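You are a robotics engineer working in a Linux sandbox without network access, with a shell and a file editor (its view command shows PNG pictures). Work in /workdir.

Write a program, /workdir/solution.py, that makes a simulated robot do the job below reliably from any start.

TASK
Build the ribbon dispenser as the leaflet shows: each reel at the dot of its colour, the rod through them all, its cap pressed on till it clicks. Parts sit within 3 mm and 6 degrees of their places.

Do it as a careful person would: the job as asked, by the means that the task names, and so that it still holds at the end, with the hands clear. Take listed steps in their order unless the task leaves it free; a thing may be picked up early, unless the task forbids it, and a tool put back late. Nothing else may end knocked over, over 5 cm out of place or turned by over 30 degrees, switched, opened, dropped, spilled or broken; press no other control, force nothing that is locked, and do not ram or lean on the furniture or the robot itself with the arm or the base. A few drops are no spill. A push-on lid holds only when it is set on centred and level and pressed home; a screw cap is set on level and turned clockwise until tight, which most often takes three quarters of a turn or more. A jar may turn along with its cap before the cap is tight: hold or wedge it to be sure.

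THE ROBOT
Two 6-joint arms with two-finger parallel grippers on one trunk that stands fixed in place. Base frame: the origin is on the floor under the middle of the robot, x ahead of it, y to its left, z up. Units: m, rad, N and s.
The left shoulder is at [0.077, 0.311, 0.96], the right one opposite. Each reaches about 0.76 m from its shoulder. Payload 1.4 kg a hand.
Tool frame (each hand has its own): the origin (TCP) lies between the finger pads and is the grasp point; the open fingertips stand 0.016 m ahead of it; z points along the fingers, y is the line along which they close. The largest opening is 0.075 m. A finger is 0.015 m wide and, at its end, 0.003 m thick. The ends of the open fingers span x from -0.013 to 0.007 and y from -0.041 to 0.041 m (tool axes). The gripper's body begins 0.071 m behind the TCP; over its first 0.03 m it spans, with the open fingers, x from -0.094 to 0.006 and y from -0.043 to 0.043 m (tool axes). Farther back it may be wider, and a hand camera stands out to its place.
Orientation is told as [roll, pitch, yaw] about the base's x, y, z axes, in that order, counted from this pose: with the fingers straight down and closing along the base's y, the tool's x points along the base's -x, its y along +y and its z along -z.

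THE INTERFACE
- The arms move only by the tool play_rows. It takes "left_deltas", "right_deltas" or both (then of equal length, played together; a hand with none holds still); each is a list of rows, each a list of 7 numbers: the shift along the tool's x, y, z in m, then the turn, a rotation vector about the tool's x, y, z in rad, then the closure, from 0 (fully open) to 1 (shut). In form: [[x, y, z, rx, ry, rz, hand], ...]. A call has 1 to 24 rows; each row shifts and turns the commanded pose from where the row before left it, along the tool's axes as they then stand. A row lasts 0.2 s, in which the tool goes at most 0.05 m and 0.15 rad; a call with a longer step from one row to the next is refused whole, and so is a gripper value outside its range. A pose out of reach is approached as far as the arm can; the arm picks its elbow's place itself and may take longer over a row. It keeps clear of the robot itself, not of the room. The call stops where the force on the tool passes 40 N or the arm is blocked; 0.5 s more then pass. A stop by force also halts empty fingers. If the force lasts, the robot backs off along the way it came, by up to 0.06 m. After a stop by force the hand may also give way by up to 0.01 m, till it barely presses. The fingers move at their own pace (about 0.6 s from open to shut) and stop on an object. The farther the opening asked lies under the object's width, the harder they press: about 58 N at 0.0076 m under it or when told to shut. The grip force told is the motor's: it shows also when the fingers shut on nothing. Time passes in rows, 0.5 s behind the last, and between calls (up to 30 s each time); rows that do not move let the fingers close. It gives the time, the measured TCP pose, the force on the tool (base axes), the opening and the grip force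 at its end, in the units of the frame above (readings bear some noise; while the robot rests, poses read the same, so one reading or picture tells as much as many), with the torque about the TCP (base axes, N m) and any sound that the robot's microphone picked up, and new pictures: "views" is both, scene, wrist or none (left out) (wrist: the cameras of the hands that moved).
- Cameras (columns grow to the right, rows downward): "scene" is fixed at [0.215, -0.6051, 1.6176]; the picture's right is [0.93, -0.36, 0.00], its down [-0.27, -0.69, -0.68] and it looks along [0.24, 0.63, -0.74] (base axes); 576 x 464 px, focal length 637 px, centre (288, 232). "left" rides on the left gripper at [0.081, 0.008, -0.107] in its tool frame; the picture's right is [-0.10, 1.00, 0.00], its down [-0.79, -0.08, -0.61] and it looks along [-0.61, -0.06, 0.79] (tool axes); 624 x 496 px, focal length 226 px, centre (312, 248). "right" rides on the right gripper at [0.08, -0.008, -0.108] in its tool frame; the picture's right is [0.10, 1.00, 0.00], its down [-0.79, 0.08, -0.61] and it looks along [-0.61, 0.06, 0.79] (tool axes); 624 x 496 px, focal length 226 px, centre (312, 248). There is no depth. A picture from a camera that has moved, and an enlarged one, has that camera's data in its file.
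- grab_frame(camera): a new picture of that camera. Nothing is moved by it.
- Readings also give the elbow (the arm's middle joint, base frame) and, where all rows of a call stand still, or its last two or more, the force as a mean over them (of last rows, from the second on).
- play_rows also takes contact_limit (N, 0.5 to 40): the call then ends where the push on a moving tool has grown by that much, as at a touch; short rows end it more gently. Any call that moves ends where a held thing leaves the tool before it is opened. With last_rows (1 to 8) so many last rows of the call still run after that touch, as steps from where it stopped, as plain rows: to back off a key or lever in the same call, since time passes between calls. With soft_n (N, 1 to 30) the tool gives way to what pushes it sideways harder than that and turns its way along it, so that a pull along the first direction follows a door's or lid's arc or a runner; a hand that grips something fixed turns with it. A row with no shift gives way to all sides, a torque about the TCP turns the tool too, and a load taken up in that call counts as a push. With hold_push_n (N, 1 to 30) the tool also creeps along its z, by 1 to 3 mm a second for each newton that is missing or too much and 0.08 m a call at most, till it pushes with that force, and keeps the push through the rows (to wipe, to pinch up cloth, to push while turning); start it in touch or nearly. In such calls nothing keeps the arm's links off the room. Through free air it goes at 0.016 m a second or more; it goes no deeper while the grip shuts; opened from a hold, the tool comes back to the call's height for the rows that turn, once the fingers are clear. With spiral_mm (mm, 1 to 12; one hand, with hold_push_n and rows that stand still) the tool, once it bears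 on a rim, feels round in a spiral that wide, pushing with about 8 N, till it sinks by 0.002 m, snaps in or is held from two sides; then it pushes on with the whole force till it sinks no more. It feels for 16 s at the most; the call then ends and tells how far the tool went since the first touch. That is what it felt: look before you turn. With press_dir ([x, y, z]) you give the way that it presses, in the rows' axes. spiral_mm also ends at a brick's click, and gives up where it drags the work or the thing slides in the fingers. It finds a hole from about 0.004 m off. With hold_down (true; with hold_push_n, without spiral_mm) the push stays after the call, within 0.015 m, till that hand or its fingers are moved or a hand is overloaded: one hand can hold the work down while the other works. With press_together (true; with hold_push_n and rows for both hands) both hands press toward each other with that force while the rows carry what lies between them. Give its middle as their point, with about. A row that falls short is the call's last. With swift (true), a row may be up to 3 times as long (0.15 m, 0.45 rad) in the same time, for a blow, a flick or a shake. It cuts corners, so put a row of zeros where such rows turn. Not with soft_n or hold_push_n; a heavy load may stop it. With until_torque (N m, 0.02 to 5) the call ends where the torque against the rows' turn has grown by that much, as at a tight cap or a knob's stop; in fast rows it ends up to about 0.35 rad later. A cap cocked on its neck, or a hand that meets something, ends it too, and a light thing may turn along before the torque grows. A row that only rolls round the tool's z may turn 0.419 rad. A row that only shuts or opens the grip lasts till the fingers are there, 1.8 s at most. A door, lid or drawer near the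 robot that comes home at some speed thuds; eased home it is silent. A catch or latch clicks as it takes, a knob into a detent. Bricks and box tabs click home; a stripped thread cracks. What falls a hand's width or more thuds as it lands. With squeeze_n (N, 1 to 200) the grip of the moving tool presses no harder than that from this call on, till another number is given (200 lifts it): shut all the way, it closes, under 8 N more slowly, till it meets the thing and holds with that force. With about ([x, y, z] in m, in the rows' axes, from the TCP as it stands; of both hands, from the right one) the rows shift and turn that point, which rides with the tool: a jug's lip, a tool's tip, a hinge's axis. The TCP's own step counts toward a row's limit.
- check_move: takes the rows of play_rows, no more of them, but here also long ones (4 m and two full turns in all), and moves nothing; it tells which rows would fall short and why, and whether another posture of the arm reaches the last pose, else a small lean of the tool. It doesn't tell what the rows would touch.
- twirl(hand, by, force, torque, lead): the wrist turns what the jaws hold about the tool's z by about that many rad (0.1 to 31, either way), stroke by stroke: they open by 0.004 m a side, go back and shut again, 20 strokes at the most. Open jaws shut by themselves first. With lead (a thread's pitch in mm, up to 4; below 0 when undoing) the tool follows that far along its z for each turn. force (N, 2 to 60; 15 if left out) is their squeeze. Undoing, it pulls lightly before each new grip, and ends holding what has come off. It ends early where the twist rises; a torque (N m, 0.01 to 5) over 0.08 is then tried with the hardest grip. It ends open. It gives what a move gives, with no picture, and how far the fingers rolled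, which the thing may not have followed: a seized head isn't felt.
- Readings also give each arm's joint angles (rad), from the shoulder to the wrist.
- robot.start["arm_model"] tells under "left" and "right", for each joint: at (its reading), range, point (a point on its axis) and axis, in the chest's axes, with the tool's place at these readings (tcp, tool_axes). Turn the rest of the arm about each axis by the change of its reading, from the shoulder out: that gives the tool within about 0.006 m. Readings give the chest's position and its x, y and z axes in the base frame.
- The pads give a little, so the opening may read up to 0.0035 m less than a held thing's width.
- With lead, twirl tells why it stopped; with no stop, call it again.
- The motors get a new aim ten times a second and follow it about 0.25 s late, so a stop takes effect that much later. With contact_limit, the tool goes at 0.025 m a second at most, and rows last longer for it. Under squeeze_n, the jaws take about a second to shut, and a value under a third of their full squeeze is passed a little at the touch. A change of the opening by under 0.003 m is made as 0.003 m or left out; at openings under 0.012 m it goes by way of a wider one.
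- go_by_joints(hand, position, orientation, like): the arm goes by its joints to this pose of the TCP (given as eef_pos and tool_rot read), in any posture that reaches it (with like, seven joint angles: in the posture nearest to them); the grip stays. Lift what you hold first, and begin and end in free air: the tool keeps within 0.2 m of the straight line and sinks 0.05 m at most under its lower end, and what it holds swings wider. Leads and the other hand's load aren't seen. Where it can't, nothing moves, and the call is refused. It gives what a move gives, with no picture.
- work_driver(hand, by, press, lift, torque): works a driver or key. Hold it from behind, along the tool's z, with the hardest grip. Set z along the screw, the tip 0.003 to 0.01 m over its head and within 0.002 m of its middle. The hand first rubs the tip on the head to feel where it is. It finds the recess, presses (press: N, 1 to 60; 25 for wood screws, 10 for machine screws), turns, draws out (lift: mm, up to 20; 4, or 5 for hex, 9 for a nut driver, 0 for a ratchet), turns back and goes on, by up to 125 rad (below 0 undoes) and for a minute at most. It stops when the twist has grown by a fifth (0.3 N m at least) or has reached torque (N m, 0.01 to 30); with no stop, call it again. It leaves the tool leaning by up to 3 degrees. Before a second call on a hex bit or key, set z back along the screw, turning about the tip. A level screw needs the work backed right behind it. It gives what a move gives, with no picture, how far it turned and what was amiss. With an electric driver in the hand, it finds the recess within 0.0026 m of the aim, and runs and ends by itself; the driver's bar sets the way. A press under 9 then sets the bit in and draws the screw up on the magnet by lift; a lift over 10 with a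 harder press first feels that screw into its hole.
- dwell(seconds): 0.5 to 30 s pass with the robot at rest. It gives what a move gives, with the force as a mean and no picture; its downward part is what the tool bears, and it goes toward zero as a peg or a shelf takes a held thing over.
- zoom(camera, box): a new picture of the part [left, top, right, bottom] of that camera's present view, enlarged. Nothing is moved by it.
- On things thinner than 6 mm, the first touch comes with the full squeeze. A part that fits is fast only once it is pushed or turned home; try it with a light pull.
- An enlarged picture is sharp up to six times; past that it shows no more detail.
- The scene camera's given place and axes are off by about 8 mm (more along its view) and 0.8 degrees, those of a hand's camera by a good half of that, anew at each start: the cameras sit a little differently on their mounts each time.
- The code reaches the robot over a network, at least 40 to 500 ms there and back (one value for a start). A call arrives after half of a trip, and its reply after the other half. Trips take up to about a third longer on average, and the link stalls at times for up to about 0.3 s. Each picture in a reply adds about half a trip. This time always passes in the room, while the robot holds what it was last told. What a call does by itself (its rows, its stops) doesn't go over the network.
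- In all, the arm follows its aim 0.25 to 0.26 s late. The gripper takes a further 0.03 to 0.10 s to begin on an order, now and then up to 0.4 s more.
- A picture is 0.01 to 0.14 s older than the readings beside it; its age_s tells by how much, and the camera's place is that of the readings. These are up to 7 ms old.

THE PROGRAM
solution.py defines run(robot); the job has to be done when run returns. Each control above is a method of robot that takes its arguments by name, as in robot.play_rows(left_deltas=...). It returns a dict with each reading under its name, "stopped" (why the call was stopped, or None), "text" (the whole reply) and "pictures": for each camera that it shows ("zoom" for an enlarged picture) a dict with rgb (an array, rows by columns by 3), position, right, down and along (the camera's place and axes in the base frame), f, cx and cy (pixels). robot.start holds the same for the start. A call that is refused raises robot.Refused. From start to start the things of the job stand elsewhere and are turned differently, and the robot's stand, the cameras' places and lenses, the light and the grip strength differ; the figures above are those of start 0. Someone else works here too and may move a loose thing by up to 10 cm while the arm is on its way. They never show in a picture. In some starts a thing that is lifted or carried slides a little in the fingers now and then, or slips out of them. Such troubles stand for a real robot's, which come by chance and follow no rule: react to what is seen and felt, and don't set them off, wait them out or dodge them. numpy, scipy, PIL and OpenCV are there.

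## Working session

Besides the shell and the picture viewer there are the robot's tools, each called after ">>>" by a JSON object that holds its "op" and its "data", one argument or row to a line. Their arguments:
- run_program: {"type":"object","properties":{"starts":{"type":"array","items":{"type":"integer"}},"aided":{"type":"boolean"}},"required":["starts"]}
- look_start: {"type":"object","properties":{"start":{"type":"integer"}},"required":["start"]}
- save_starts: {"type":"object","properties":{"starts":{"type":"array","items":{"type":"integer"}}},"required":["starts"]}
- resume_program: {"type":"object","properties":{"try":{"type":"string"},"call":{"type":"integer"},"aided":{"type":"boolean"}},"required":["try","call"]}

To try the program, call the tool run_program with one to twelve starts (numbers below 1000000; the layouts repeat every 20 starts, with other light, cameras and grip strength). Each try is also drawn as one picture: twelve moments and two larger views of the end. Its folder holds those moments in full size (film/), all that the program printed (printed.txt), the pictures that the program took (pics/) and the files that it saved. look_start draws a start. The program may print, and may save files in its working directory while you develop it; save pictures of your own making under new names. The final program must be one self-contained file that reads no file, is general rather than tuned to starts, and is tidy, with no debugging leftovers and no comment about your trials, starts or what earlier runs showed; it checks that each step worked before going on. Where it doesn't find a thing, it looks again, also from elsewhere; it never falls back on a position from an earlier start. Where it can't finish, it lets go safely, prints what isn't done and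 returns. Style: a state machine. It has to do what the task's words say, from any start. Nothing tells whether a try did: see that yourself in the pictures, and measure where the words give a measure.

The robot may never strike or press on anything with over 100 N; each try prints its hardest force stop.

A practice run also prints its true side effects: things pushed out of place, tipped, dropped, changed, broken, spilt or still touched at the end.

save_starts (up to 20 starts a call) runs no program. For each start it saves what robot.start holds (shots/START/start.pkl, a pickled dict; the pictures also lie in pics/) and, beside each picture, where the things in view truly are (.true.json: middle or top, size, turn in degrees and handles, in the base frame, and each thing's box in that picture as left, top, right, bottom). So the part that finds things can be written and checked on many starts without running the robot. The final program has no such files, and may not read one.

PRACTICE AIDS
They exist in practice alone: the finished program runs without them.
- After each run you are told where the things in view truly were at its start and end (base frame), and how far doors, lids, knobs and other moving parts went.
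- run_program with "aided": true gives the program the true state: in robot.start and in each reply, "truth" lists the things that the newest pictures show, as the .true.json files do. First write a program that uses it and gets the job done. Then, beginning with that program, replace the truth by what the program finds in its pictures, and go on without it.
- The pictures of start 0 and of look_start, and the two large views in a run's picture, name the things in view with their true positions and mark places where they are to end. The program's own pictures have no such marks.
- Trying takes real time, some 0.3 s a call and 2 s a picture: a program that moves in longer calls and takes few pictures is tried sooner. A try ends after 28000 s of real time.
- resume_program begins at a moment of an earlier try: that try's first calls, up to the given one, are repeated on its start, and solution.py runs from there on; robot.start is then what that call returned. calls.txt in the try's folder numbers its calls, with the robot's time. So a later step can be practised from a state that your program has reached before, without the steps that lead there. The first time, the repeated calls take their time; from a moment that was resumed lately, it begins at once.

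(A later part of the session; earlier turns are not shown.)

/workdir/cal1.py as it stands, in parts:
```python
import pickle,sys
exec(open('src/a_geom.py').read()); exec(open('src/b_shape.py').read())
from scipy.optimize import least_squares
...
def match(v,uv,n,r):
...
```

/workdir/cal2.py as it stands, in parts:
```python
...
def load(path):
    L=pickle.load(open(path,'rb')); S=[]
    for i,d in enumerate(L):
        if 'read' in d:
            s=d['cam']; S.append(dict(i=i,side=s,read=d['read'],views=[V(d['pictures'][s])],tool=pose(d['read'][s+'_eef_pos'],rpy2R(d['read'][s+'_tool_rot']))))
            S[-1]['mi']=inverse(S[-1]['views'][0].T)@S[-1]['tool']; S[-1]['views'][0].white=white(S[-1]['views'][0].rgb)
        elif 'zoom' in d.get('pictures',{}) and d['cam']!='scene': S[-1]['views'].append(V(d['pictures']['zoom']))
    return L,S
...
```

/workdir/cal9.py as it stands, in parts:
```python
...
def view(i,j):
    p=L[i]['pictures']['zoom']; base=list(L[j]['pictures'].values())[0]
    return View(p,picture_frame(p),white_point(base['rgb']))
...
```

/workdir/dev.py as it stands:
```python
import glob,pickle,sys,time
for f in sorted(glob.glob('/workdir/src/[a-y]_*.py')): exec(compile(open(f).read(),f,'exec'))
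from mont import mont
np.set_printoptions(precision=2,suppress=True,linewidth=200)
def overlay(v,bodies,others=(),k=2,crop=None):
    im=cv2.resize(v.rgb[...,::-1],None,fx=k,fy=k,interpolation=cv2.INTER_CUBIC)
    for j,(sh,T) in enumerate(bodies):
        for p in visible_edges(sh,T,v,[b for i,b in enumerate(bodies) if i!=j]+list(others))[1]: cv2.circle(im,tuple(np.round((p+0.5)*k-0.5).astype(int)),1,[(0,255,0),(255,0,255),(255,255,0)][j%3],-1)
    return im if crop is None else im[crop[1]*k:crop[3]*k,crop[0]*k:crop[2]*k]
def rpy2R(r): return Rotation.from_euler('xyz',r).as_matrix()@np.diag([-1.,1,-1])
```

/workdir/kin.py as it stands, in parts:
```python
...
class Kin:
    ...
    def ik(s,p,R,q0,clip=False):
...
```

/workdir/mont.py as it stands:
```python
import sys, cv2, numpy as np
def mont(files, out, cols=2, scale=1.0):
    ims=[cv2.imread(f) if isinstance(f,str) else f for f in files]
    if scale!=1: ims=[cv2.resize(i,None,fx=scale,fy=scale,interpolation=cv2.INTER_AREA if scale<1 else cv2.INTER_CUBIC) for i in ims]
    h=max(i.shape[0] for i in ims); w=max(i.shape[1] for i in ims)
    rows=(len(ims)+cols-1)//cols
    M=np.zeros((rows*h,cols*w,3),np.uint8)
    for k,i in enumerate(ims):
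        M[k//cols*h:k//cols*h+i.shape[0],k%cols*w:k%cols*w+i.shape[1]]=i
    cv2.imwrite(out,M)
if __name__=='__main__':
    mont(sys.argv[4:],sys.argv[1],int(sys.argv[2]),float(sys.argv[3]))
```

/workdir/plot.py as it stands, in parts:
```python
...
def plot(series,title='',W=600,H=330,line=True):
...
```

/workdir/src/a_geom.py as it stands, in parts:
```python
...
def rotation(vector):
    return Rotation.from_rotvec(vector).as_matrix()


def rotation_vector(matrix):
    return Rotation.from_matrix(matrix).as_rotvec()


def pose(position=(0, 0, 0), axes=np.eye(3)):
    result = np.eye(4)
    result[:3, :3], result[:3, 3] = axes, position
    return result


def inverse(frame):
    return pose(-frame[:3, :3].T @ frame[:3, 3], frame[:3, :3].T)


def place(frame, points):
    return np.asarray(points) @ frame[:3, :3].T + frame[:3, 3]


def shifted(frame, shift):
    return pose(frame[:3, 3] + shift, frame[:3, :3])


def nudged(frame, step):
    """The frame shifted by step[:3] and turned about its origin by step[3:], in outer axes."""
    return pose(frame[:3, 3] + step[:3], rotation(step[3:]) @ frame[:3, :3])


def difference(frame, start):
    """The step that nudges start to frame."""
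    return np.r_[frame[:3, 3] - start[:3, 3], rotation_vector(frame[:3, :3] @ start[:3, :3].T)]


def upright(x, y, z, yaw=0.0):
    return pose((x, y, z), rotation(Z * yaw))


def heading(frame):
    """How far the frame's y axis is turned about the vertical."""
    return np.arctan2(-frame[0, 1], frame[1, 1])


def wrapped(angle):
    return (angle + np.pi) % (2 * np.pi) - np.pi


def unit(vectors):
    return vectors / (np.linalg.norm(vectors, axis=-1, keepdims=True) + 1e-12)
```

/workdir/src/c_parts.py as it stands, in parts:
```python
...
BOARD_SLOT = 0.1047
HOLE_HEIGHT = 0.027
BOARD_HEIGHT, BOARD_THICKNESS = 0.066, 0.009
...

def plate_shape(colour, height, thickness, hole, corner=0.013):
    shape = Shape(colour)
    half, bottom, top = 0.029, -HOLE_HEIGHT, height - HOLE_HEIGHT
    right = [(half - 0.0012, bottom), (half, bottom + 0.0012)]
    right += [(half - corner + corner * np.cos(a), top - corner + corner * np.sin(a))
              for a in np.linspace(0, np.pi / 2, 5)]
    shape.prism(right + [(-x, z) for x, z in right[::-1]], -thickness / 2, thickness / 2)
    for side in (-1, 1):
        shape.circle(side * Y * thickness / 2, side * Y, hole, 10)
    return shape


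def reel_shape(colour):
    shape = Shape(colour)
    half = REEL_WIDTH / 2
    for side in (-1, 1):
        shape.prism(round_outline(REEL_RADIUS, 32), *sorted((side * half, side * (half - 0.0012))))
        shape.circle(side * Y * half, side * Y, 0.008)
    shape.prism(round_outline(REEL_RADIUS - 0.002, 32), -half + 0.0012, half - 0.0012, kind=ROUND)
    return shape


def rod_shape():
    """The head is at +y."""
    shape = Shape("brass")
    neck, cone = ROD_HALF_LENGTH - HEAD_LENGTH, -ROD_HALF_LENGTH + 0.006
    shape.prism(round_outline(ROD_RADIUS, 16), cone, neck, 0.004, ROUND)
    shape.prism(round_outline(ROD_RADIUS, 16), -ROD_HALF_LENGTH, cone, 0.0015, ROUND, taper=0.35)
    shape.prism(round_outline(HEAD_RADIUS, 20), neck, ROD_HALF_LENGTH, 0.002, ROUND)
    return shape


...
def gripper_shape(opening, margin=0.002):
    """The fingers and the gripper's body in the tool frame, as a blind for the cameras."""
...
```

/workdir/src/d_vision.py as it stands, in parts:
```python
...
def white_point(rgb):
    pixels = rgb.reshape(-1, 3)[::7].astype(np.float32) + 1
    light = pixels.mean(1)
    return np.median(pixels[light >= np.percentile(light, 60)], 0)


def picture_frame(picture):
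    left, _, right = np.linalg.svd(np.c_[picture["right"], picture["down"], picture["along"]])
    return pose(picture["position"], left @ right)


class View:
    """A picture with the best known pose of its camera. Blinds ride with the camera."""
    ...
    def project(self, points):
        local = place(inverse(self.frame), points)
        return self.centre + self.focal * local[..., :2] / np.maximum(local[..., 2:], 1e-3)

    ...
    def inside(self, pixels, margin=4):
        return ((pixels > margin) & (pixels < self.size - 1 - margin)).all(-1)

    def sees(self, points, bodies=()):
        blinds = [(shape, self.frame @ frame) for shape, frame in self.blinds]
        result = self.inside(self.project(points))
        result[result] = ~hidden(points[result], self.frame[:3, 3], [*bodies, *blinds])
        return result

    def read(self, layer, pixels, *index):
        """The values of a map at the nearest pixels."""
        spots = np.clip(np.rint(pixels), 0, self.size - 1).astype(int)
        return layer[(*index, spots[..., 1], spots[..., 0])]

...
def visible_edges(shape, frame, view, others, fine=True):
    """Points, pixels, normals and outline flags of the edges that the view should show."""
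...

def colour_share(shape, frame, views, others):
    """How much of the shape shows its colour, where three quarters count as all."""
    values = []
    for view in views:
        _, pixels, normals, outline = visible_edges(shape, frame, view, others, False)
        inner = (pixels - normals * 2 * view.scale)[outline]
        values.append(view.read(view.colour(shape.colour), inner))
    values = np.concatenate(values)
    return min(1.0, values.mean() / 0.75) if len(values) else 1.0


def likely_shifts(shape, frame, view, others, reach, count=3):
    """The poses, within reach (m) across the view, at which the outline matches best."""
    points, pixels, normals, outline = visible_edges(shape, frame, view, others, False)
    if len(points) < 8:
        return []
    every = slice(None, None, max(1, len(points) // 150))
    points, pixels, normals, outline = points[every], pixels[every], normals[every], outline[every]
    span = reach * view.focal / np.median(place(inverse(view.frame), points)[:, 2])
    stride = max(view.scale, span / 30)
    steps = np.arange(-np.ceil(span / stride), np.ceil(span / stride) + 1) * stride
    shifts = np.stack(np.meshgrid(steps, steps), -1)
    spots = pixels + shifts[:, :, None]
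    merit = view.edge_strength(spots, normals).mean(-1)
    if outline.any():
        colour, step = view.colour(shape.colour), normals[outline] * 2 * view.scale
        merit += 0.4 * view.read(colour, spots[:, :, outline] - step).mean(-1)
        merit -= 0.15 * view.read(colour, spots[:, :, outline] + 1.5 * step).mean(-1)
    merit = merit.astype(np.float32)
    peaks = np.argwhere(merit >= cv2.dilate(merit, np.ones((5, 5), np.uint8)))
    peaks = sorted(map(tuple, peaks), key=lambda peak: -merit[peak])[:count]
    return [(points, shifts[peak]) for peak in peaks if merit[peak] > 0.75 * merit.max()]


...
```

View /workdir/v/c.png

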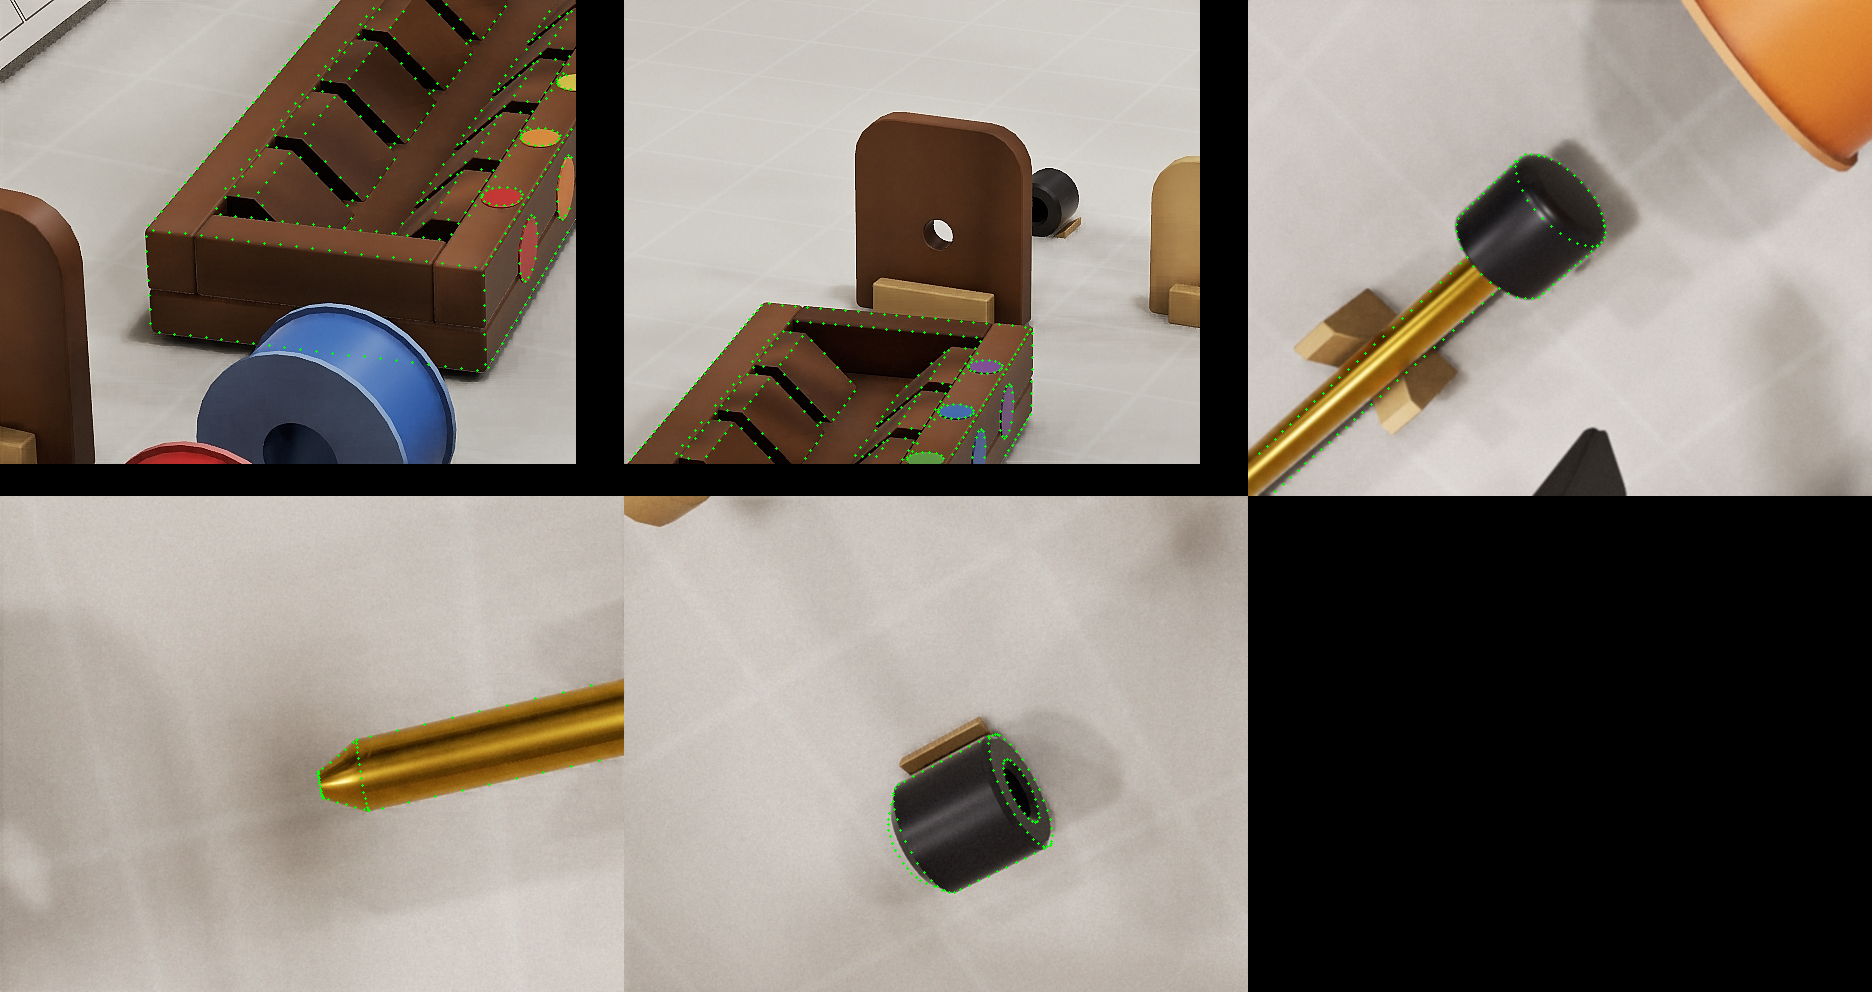

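```bash
cd /workdir && sed -i 's/HOLE_HEIGHT = 0.027/HOLE_HEIGHT = 0.0287/; s/corner=0.013/corner=0.012/; s/side \* Y, 0.008)/side * Y, 0.0089)/; s/-ROD_HALF_LENGTH + 0.006/-ROD_HALF_LENGTH + 0.0053/; s/taper=0.35/taper=0.38/' src/c_parts.py
cat e2.py t3.py plot.py
```

```text
def run(robot):
    import io,contextlib
    L=Arm(robot,'left'); Rr=Arm(robot,'right'); keep('start',robot.start)
    K=Kin(robot.start['arm_model']['left'],np.array([0,0,0.96]))
    r=Rr.go([0.27,-0.45,0.98],[0,0,0])
    L.go([0.38,0.03,0.86],[0,-0.25,0])
    with contextlib.redirect_stdout(io.StringIO()):
        for i in range(3): L.go(L.cp,tag='still')
        qc,_=K.ik(L.cp,L.cR,L.q[IDX])
        def goq(q,tag,n=None,hold=0):
            p,R=K.fk(q); L.play(L.rows(p,R,n=n)+[[0,0,0,0,0,0,L.grip]]*hold,tag); LOG[-1]['qc']=q.copy()
        for j,(st,n) in enumerate([(1.5,16),(3,24),(3,20),(2,16),(2,12),(2,12)]):
            for sg in (1,-1,-1,1):
                for i in range(n//2 ):
                    qc[j]+=sg*st*1e-3*(1 if j else 1); goq(qc,f'j{j}')
                goq(qc,f'j{j}',hold=5)
    dump()
import pickle,sys; from kin import *; from lib0 import rpy2R
np.set_printoptions(precision=3,suppress=True,linewidth=200)
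st=pickle.load(open('shots/10/start.pkl','rb'))
L=pickle.load(open('runs/005_start10/log.pkl','rb'))
K={s:Kin(L[0]['arm_model'][s],np.array([0,0,0.96])) for s in('left','right')}
k=K['left']; print(k.fk(np.array([0,0,np.pi/2,np.pi/2,np.pi/2,0]),True))
q0=np.array([0,0.5,1.5,0.9,1.57,0])
def ok(side,p,pitch,yaw=0,roll=0):
    q,e=K[side].ik(np.array(p),rpy2R([roll,-np.radians(pitch),yaw]),q0)
    r=K[side].rng
    return e<1e-5 and q[2]>0.65 and (q>r[:,0]+0.13).all() and (q<r[:,1]-0.13).all(),q
print('min pitch (left arm), z=0.80 / 0.88')
ys=[-0.15,-0.1,-0.05,0,0.05,0.1,0.2,0.3,0.4]
print('     ',ys)
for x in (0.255,0.3,0.35,0.4,0.45,0.5,0.55,0.6,0.64):
    print(x,[tuple(next((t for t in range(0,80,5) if ok('left',[x,y,z],t)[0]),-1) for z in(0.8,0.88)) for y in ys])
for x in (0.255,0.35):
    for y in (0.19,0.3): print(x,y,[ok('left',[x,y,z],t) for z in(0.76,0.9) for t in (0,20)])
import cv2, numpy as np
COL=[(200,0,0),(0,0,220),(0,150,0),(160,0,160),(0,140,200),(120,120,0),(0,0,0)]
def plot(series,title='',W=600,H=330,line=True):
    im=np.full((H,W,3),255,np.uint8)
    series=[(np.arange(len(s)),np.asarray(s)) if not isinstance(s,tuple) else (np.asarray(s[0]),np.asarray(s[1])) for s in series]
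    X=np.concatenate([s[0] for s in series]);Y=np.concatenate([s[1] for s in series])
    x0,x1,y0,y1=X.min(),X.max()+1e-9,Y.min(),Y.max()+1e-9
    f=lambda x,y:(int(50+(x-x0)/(x1-x0)*(W-60)),int(H-25-(y-y0)/(y1-y0)*(H-50)))
    def ticks(a,b):
        st=10**np.floor(np.log10((b-a)/3)); st*= 5 if (b-a)/st>20 else 2 if (b-a)/st>9 else 1
        return np.arange(np.ceil(a/st),np.floor(b/st)+1)*st
    for y in ticks(y0,y1): cv2.line(im,f(x0,y),f(x1,y),(220,220,220)); cv2.putText(im,f'{y:.4g}',(2,f(x0,y)[1]+4),0,0.4,(0,0,0))
    for x in ticks(x0,x1): cv2.line(im,f(x,y0),f(x,y1),(220,220,220)); cv2.putText(im,f'{x:.4g}',(f(x,y0)[0]-10,H-8),0,0.4,(0,0,0))
    for k,(x,y) in enumerate(series):
        P=[f(a,b) for a,b in zip(x,y)]
        if line: cv2.polylines(im,[np.array(P)],False,COL[k%7],1,cv2.LINE_AA)
        for p in P: cv2.circle(im,p,2,COL[k%7],-1)
    cv2.putText(im,title,(60,15),0,0.5,(0,0,0))
    return im
```

```bash
cd /workdir && cat > t7.py <<'E'
import pickle; from kin import *; from lib0 import rpy2R; from plot import *; from mont import mont
np.set_printoptions(precision=3,suppress=True,linewidth=200)
L=pickle.load(open('runs/005_start10/log.pkl','rb')); k=Kin(L[0]['arm_model']['left'],np.array([0,0,0.96]))
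print(k.pt,k.ax,k.rng,k.at,k.tcp)
D=[l for l in L if 'qc' in l]
Q=np.array([k.ik(np.array(l['left_eef_pos']),rpy2R(l['left_tool_rot']),l['qc'])[0] for l in D]); C=np.array([l['qc'] for l in D])
mont([plot([(C[:,j]-C[0,j])*1e3,(Q[:,j]-C[0,j])*1e3],f'J{j+1}',W=900,H=300) for j in range(6)],'v/a.png',2)
print(np.diff([l['t'] for l in D])[:10]); print(D[5]['left_eef_pos'],D[5]['left_tool_rot'])
E
python3 t7.py
```

```text
[[0.06  0.3   0.919]
 [0.075 0.287 0.96 ]
 [0.11  0.257 1.22 ]
 [0.3   0.093 1.243]
 [0.331 0.067 1.169]
 [0.302 0.092 1.133]] [[ 0.     0.    -1.   ]
 [ 0.653  0.758  0.   ]
 [ 0.653  0.758  0.   ]
 [ 0.653  0.758  0.   ]
 [ 0.758 -0.652  0.012]
 [-0.013  0.004  1.   ]] [[-2.583  3.019]
 [-1.536  2.059]
 [ 0.035  3.054]
 [-1.536  1.536]
 [ 0.035  3.107]
 [-2.059  2.059]] [0.711 0.176 1.544 1.409 1.577 0.709] [0.26  0.092 1.002]
[1.  0.9 0.9 1.  0.9 0.9 0.9 1.9 0.9 0.9]
[0.376, 0.0276, 0.862] [-0.005, -0.246, -0.005]
```

View /workdir/v/a.png

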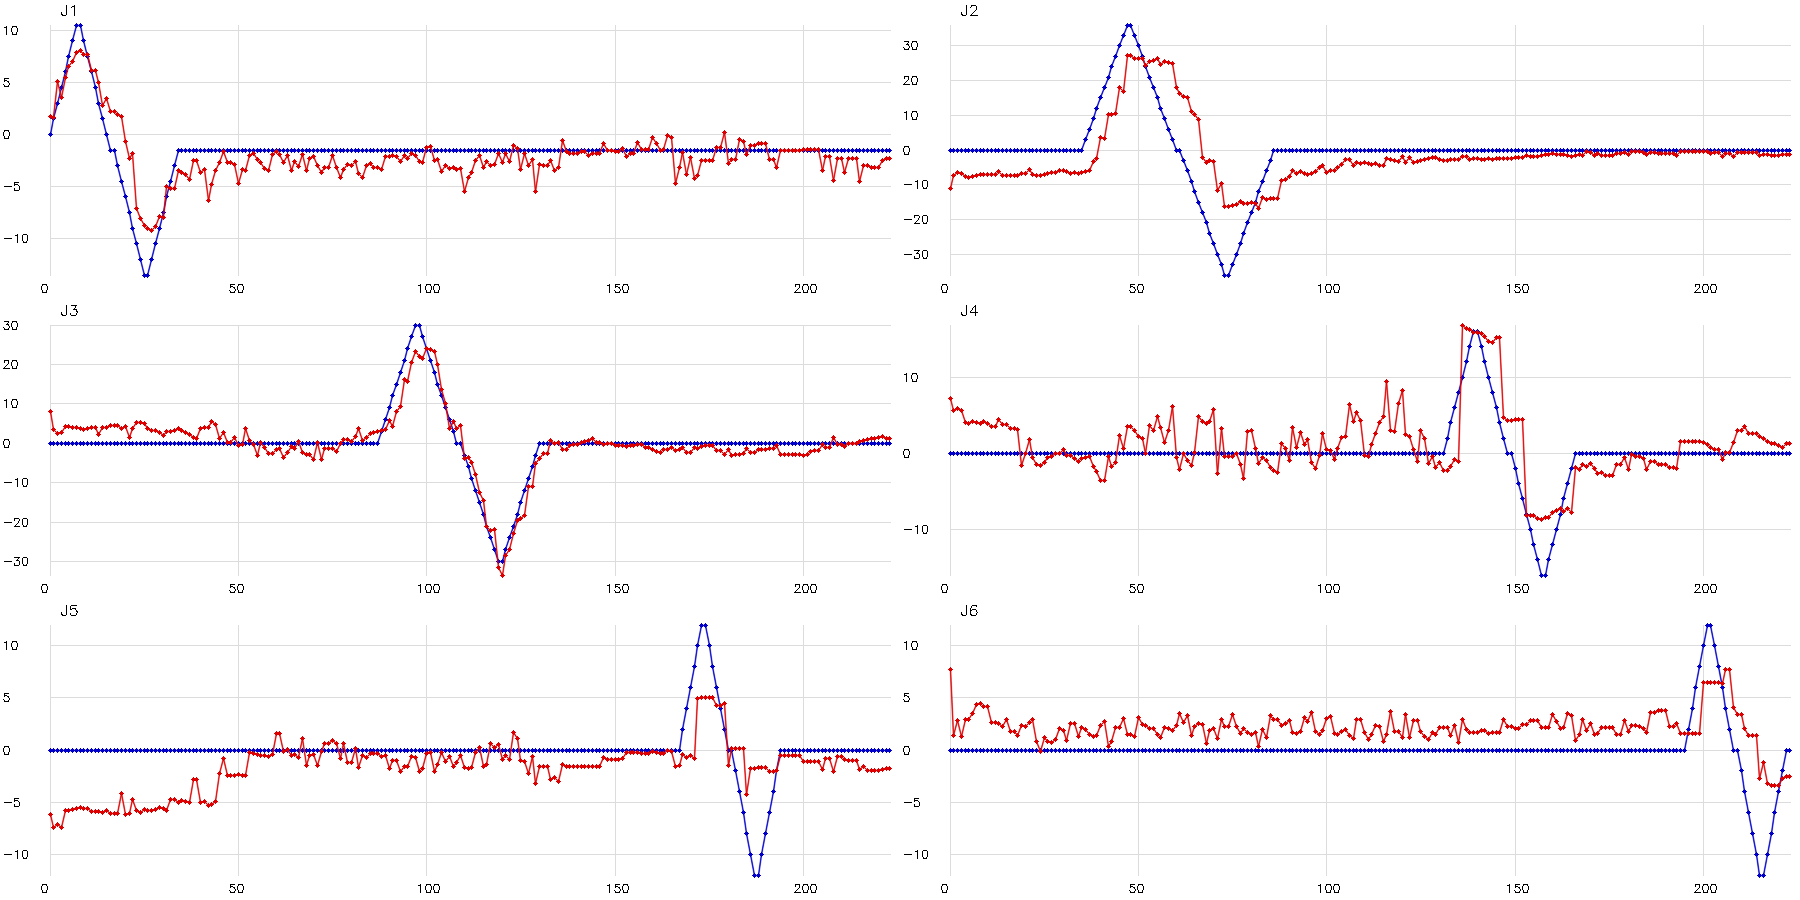

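```bash
cd /workdir && python3 - <<'E'
s=open('src/a_geom.py').read()
s=s.replace("return Rotation.from_rotvec(vector).as_matrix()","return cv2.Rodrigues(np.asarray(vector, float))[0]")
s=s.replace('''def upright(x''','''def between(start, end, share):
    return nudged(start, share * difference(end, start))


def upright(x''')
open('src/a_geom.py','w').write(s)
E
cat > src/e_hand.py <<'E'


# ---------------------------------------------------------------- the hands

FULL_OPENING = 0.075
MOVING_JOINTS = [0, 1, 3, 4, 5, 6]
ELBOW_UP = np.array([0.0, 0.5, 1.5, 0.9, 1.57, 0.0])
DOWN = np.diag([-1.0, 1.0, -1.0])
# How far each joint's command must lead before the joint follows, and the spread of its play.
FRICTION_LEAD = np.array([0.002, 0.012, 0.004, 0.003, 0.005, 0.005])
JOINT_PLAY = np.array([0.002, 0.003, 0.003, 0.004, 0.003, 0.003])


class Setback(Exception):
    """A step did not work out as planned."""


def tool_axes(yaw=0.0, pitch=0.0, roll=0.0):
    """Fingers down, tipped away from the hand's camera by pitch, and turned by yaw."""
    return rotation(Z * yaw) @ rotation(-Y * pitch) @ rotation(X * roll) @ DOWN


class Chain:
    """The kinematics of an arm."""

    def __init__(self, model, chest):
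        self.zero, self.limits = (np.array(model[key])[MOVING_JOINTS] for key in ("at", "range"))
        self.points = place(chest, model["point"])[MOVING_JOINTS]
        self.axes = unit(np.array(model["axis"]) @ chest[:3, :3].T)[MOVING_JOINTS]
        self.tool = chest @ pose(model["tcp"], orthonormal(np.transpose(model["tool_axes"])))

    def forward(self, joints):
        """The tool's pose, and how each joint nudges it."""
        frame, points, axes = np.eye(4), [], []
        for point, axis, angle in zip(self.points, self.axes, joints - self.zero):
            points.append(place(frame, point))
            axes.append(frame[:3, :3] @ axis)
            turn = rotation(axis * angle)
            frame = frame @ pose(point - turn @ point, turn)
        frame = frame @ self.tool
        return frame, np.c_[np.cross(axes, frame[:3, 3] - points), axes].T

    def solve(self, target, joints):
        for _ in range(25):
            frame, rates = self.forward(joints)
            error = difference(target, frame)
            if np.abs(error).max() < 1e-6:
                return joints
            step = np.linalg.solve(rates.T @ rates + 1e-6 * np.eye(6), rates.T @ error)
            joints = joints + step * min(1.0, 0.5 / np.abs(step).max())
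        return None


class Hand:
    """An arm with its gripper and camera. Poses are true ones, as far as calibration tells."""

    def __init__(self, robot, side):
        start = robot.start
        self.robot, self.side = robot, side
        self.outward = 1 if side == "left" else -1
        self.chain = Chain(start["arm_model"][side],
                           pose(start["chest position"], np.transpose(start["chest axes"])))
        self.base = self.chain.points[0]
        self.errors = np.zeros(9)  # of the six joint readings and of the arm's place
        self.doubt = np.diag([0.04, 0.025, 0.025, 0.06, 0.03, 0.03, 0.025, 0.025, 0.01]) ** 2
        self.note(start)
        self.command = self.chain.forward(self.joints)[0]
        self.closure = 1 - min(1.0, self.opening / FULL_OPENING)
        picture = start["pictures"][side]
        self.white = white_point(picture["rgb"])
        self.told_mount = self.mount = inverse(self.command) @ picture_frame(picture)

    def note(self, reply):
        self.reply = reply
        axes = Rotation.from_euler("xyz", reply[self.side + "_tool_rot"]).as_matrix() @ DOWN
        self.joints = np.array(reply[self.side + "_joint angles"])[MOVING_JOINTS]
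        self.note_pose(pose(reply[self.side + "_eef_pos"], axes))
        self.opening = reply[self.side + "_grip_width"]
        self.force = np.array(reply[self.side + "_wrist_force"])

    def note_pose(self, reading):
        joints = self.chain.solve(reading, self.joints)
        if joints is not None:
            self.joints = joints

    # -- calibration

    def tool_at(self, joints):
        frame, rates = self.chain.forward(joints + self.errors[:6])
        return shifted(frame, self.errors[6:]), rates

    @property
    def tool(self):
        return self.tool_at(self.joints)[0]

    def joints_for(self, target):
        """The joint readings that put the tool there, or None where it is out of reach."""
        way = target[:3, 3] - self.base
        bearing = np.arctan2(way[1], way[0])
        guess = ELBOW_UP + (-bearing, 0, 0, 0, 0, wrapped(heading(target) - bearing))
        joints = self.chain.solve(shifted(target, -self.errors[6:]), guess)
        return None if joints is None else joints - self.errors[:6]

    def leeway(self, target):
        """How far (rad) the joints stay from their limits with the tool there."""
        joints = self.joints_for(target)
        if joints is None:
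            return -1.0
        low, high = self.chain.limits.T
        return min((joints - low - (0, 0, 0.5, 0, 0, 0)).min(), (high - joints - (0, 0, 0, 0.1, 0, 0)).min())

    def rates_at(self, point):
        """How the joints and the arm's place nudge a frame that rides with the tool at this point."""
        tool, rates = self.tool_at(self.joints)
        rates[:3] += np.cross(rates[3:].T, point - tool[:3, 3]).T
        return np.c_[rates, np.eye(6)[:, :3]]

    def uncertainty(self, point):
        """The covariance of the pose of a thing seen at this point."""
        rates = self.rates_at(point)
        return rates @ (self.doubt + np.diag(np.r_[JOINT_PLAY, 0, 0, 0]) ** 2) @ rates.T

    def learn(self, sighting, truth):
        """Corrects the calibration by a sighting of a thing whose pose is known, unless they disagree."""
        point = sighting.frame[:3, 3]
        rates, error = self.rates_at(point), difference(truth, sighting.frame)
        weight = np.linalg.inv(self.uncertainty(point) + np.linalg.inv(sighting.weight))
        if error @ weight @ error > 40:
            return False
        gain = self.doubt @ rates.T @ weight
        self.errors = self.errors + gain @ error
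        self.doubt = self.doubt - gain @ rates @ self.doubt
        return True

    # -- seeing

    def look(self, points=None):
        """A view of this hand's camera, enlarged round the points if any are given."""
        if points is None:
            picture = self.robot.grab_frame(camera=self.side)["pictures"][self.side]
            self.white = white_point(picture["rgb"])
        else:
            picture = self.robot.zoom(camera=self.side, box=self.box_round(points))["pictures"]["zoom"]
        self.note_pose(picture_frame(picture) @ inverse(self.told_mount))
        return View(picture, self.tool @ self.mount, self.white,
                    [(gripper_shape(self.opening), inverse(self.mount))])

    def box_round(self, points):
        whole = self.robot.start["pictures"][self.side]
        size = np.array(whole["rgb"].shape[1::-1])
        local = place(inverse(self.tool @ self.mount), points)
        pixels = np.clip(size / 2 + whole["f"] * local[:, :2] / np.maximum(local[:, 2:], 0.01), 0, size)
        half = size / 2 * np.clip(((np.ptp(pixels, axis=0) + 16) / size).max(), 0.2, 1.0)
        middle = np.clip((pixels.min(0) + pixels.max(0)) / 2, half, size - half)
        return [float(value) for value in (*(middle - half), *(middle + half))]

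    # -- moving

    def play(self, commands, **options):
        """Sends the tool through these commanded poses, one a row."""
        rows = []
        for command in commands:
            step, self.command = inverse(self.command) @ command, command
            rows.append([*map(float, (*step[:3, 3], *rotation_vector(step[:3, :3]), self.closure))])
        for first in range(0, len(rows), 24):
            self.note(self.robot.play_rows(**{self.side + "_deltas": rows[first:first + 24]}, **options))
            if self.reply["stopped"]:
                self.command = self.chain.forward(self.joints)[0]
                break
        return self.reply["stopped"]

    def steer(self, goal, pace=0.03, free=True, **options):
        """Takes the joints to these readings, with commands that lead by the joints' friction."""
        lead = FRICTION_LEAD * np.tanh((goal - self.joints) / 0.002)
        start, end = (self.chain.forward(joints + lead)[0] for joints in (self.joints, goal))
        commands = [*line(self.command, start, 0.04), *line(start, end, pace)]
        stopped = self.play(commands, **options)
        if free and not stopped:
            miss = np.clip(self.joints - goal, -0.02, 0.02)
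            self.command = self.chain.forward(goal + lead + 0.6 * miss)[0]
        return stopped

    def move(self, target, pace=0.03, **options):
        goal = self.joints_for(target)
        if goal is None:
            raise Setback(f"the {self.side} hand cannot reach its goal")
        return self.steer(goal, pace, **options)

    def settle(self, target, tolerance=0.001, point=(0, 0, 0), tries=6):
        """Brings the tool to the target, most exactly at this point of the tool frame."""
        spot = pose(point)
        for _ in range(tries):
            error = difference(target @ spot, self.tool @ spot)
            if np.linalg.norm(error[:3] / tolerance) < 1 and np.linalg.norm(error[3:]) < 0.015:
                return True
            rates = self.rates_at(place(self.tool, point))[:, :6]
            free = np.abs(np.linalg.solve(rates, error)) > (0, 0, 0, 0.008, 0.006, 0.005)
            scale = np.array([1, 1, 1, 0.03, 0.03, 0.03])
            step = np.zeros(6)
            step[free] = np.linalg.lstsq(rates[:, free] * scale[:, None], error * scale, rcond=None)[0]
            self.steer(self.joints + step, 0.01)
        return False

    def set_opening(self, opening, **options):
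        self.closure = float(np.clip(1 - opening / FULL_OPENING, 0, 1))
        self.play([self.command], **options)


def line(start, end, pace):
    """Poses from start (left out) to end, at most pace (m) apart."""
    step = difference(end, start)
    count = int(np.ceil(max(np.linalg.norm(step[:3]) / pace, np.linalg.norm(step[3:]) / (3 * pace), 1e-6)))
    return [nudged(start, step * k / count) for k in range(1, count + 1)]
E
python3 - <<'E'
s=open('/workdir/src/d_vision.py').read()
s=s.replace('''    left, _, right = np.linalg.svd(np.c_[picture["right"], picture["down"], picture["along"]])
    return pose(picture["position"], left @ right)''','''    return pose(picture["position"], orthonormal(np.c_[picture["right"], picture["down"], picture["along"]]))''')
open('/workdir/src/d_vision.py','w').write(s)
s=open('/workdir/src/a_geom.py').read()
s=s.replace('''def pose(''','''def orthonormal(matrix):
    left, _, right = np.linalg.svd(matrix)
    return left @ right


def pose(''',1)
open('/workdir/src/a_geom.py','w').write(s)
E
cat > t8.py <<'E'
from dev import *
class R: start=pickle.load(open('shots/10/start.pkl','rb'))
print(R.start.keys()); print(R.start['pictures']['left'].keys(), R.start['pictures']['left']['right'],R.start['pictures']['left']['position'])
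h=Hand(R,'left'); print(h.joints,h.mount)
t=time.time()
for yaw in(0,.5,-.5,-1.5): print(h.joints_for(pose((.4,.3,.85),tool_axes(yaw,.2))),h.leeway(pose((.4,.3,.85),tool_axes(yaw,.2))))
print(time.time()-t)
E
python3 t8.py
```

```text
dict_keys(['stopped', 'text', 't', 'left_eef_pos', 'left_tool_rot', 'left_wrist_force', 'left_wrist_torque', 'left_grip_width', 'left_finger_force', 'left_joint angles', 'left_elbow', 'right_eef_pos', 'right_tool_rot', 'right_wrist_force', 'right_wrist_torque', 'right_grip_width', 'right_finger_force', 'right_joint angles', 'right_elbow', 'chest position', 'chest axes', 'pictures', 'arm_model'])
dict_keys(['position', 'right', 'down', 'along', 'f', 'cx', 'cy', 'age_s', 'rgb']) [ 0.1   0.99 -0.  ] [0.18 0.1  1.11]
[0.71 0.17 1.55 1.41 1.58 0.71] [[-0.1  -0.79 -0.61  0.08]
 [ 1.   -0.08 -0.06  0.01]
 [-0.   -0.61  0.79 -0.11]
 [ 0.    0.    0.    1.  ]]
[-0.    0.35  1.93  0.66  1.57 -0.  ] 0.7745709513339937
[-0.01  0.35  1.93  0.69  1.66  0.48] 0.7501041881803124
[ 0.01  0.35  1.93  0.69  1.48 -0.48] 0.7501176011272566
[ 0.03  0.36  1.91  0.85  1.37 -1.47] 0.5838448711672006
0.006282329559326172
```

```bash
cd /workdir && cat >> src/d_vision.py <<'E'


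def table_matches(shape, height, view, others, yaws, lifts=(0.0,), count=6):
    """The poses, upright with the origin at this height, at which the shape matches the view best."""
    colour = cv2.GaussianBlur(view.colour(shape.colour), (0, 0), 0.01 * view.focal * shape.radius / 0.1)
    grid = np.stack(np.meshgrid(np.arange(0.15, 0.85, 0.003), np.arange(-0.55, 0.55, 0.003), [height]), -1)
    grid = grid.reshape(-1, 3)
    pixels = view.project(grid)
    grid = grid[view.inside(pixels) & (view.read(colour, pixels) > 0.35)]
    grid = grid[view.sees(grid)] if len(grid) else grid
    matches = []
    for _ in range(40):
        if not len(grid):
            break
        near = np.abs(grid - grid[0]).max(1) < 0.06
        spots, grid = grid[near], grid[~near]
        for yaw, lift in itertools.product(yaws, lifts):
            frame = upright(*spots.mean(0), yaw)
            points, _, normals, outline = visible_edges(shape, frame, view, (), False, clip=False)
            every = slice(None, None, max(1, len(points) // 70))
            pixels = view.project(spots[:, None] + points[every] - frame[:3, 3] + lift * Z)
            merit = outline_merit(shape, view, pixels, normals[every], outline[every])
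            best = merit.argmax()
            matches.append((merit[best], upright(*spots[best] + lift * Z, yaw)))
    matches.sort(key=lambda match: -match[0])
    return matches
E
echo
```

```text
(no output)
```

```bash
cd /workdir && python3 - <<'E'
s=open('src/d_vision.py').read()
s=s[:s.index('\n\ndef table_matches')]
a=s.index('def colour_share'); b=s.index('def likely_shifts')
s=s[:a]+'''def colour_share(shape, frame, views, others):
    """How well the shape shows its colours, where three quarters count as all."""
    result = 1.0
    for spots in filter(None, ([(shape.colour, shape.inside)], shape.marks)):
        values = []
        for view, (colour, points) in itertools.product(views, spots):
            points = place(frame, points)
            values += list(view.read(view.colour(colour), view.project(points[view.sees(points, others)])))
        result *= min(1.0, np.mean(values) / 0.75) if values else 1.0
    return result


'''+s[b:]
s+='''

def table_matches(shape, rests, view, others):
    """Poses on the table at which the shape covers its colour and leaves none round it, best first.

    Each of the rests is a way to lie at x = y = 0."""
    colour = view.colour(shape.colour)
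    step = max(0.003, np.ptp(shape.inside, axis=0)[:2].min() / 9)
    grid = np.mgrid[0.15:0.85:step, -0.55:0.55:step, 0:1].reshape(3, -1).T
    matches = []
    for rest in rests:
        centres = grid + place(rest, shape.inside.mean(0))
        coloured = view.read(colour, view.project(centres)) > 0.5
        shifts = grid[coloured][view.sees(centres[coloured], others)] if coloured.any() else grid[:0]
        pixels = view.project(shifts[:, None] + place(rest, shape.inside))
        outward = pixels - pixels.mean(1, keepdims=True)
        around = view.project(shifts[:, None] + place(rest, shape.around))
        merit = (view.read(colour, pixels) * view.inside(pixels)).mean(1) - 0.7 * view.read(colour, around).mean(1)
        matches += [(merit[k], shifted(rest, shifts[k])) for k in np.argsort(-merit)[:25]]
    matches.sort(key=lambda match: -match[0])
    return [frame for merit, frame in matches if merit > 0.5 * matches[0][0] > 0]
'''
open('src/d_vision.py','w').write(s)
E
echo
```

```text
(no output)
```

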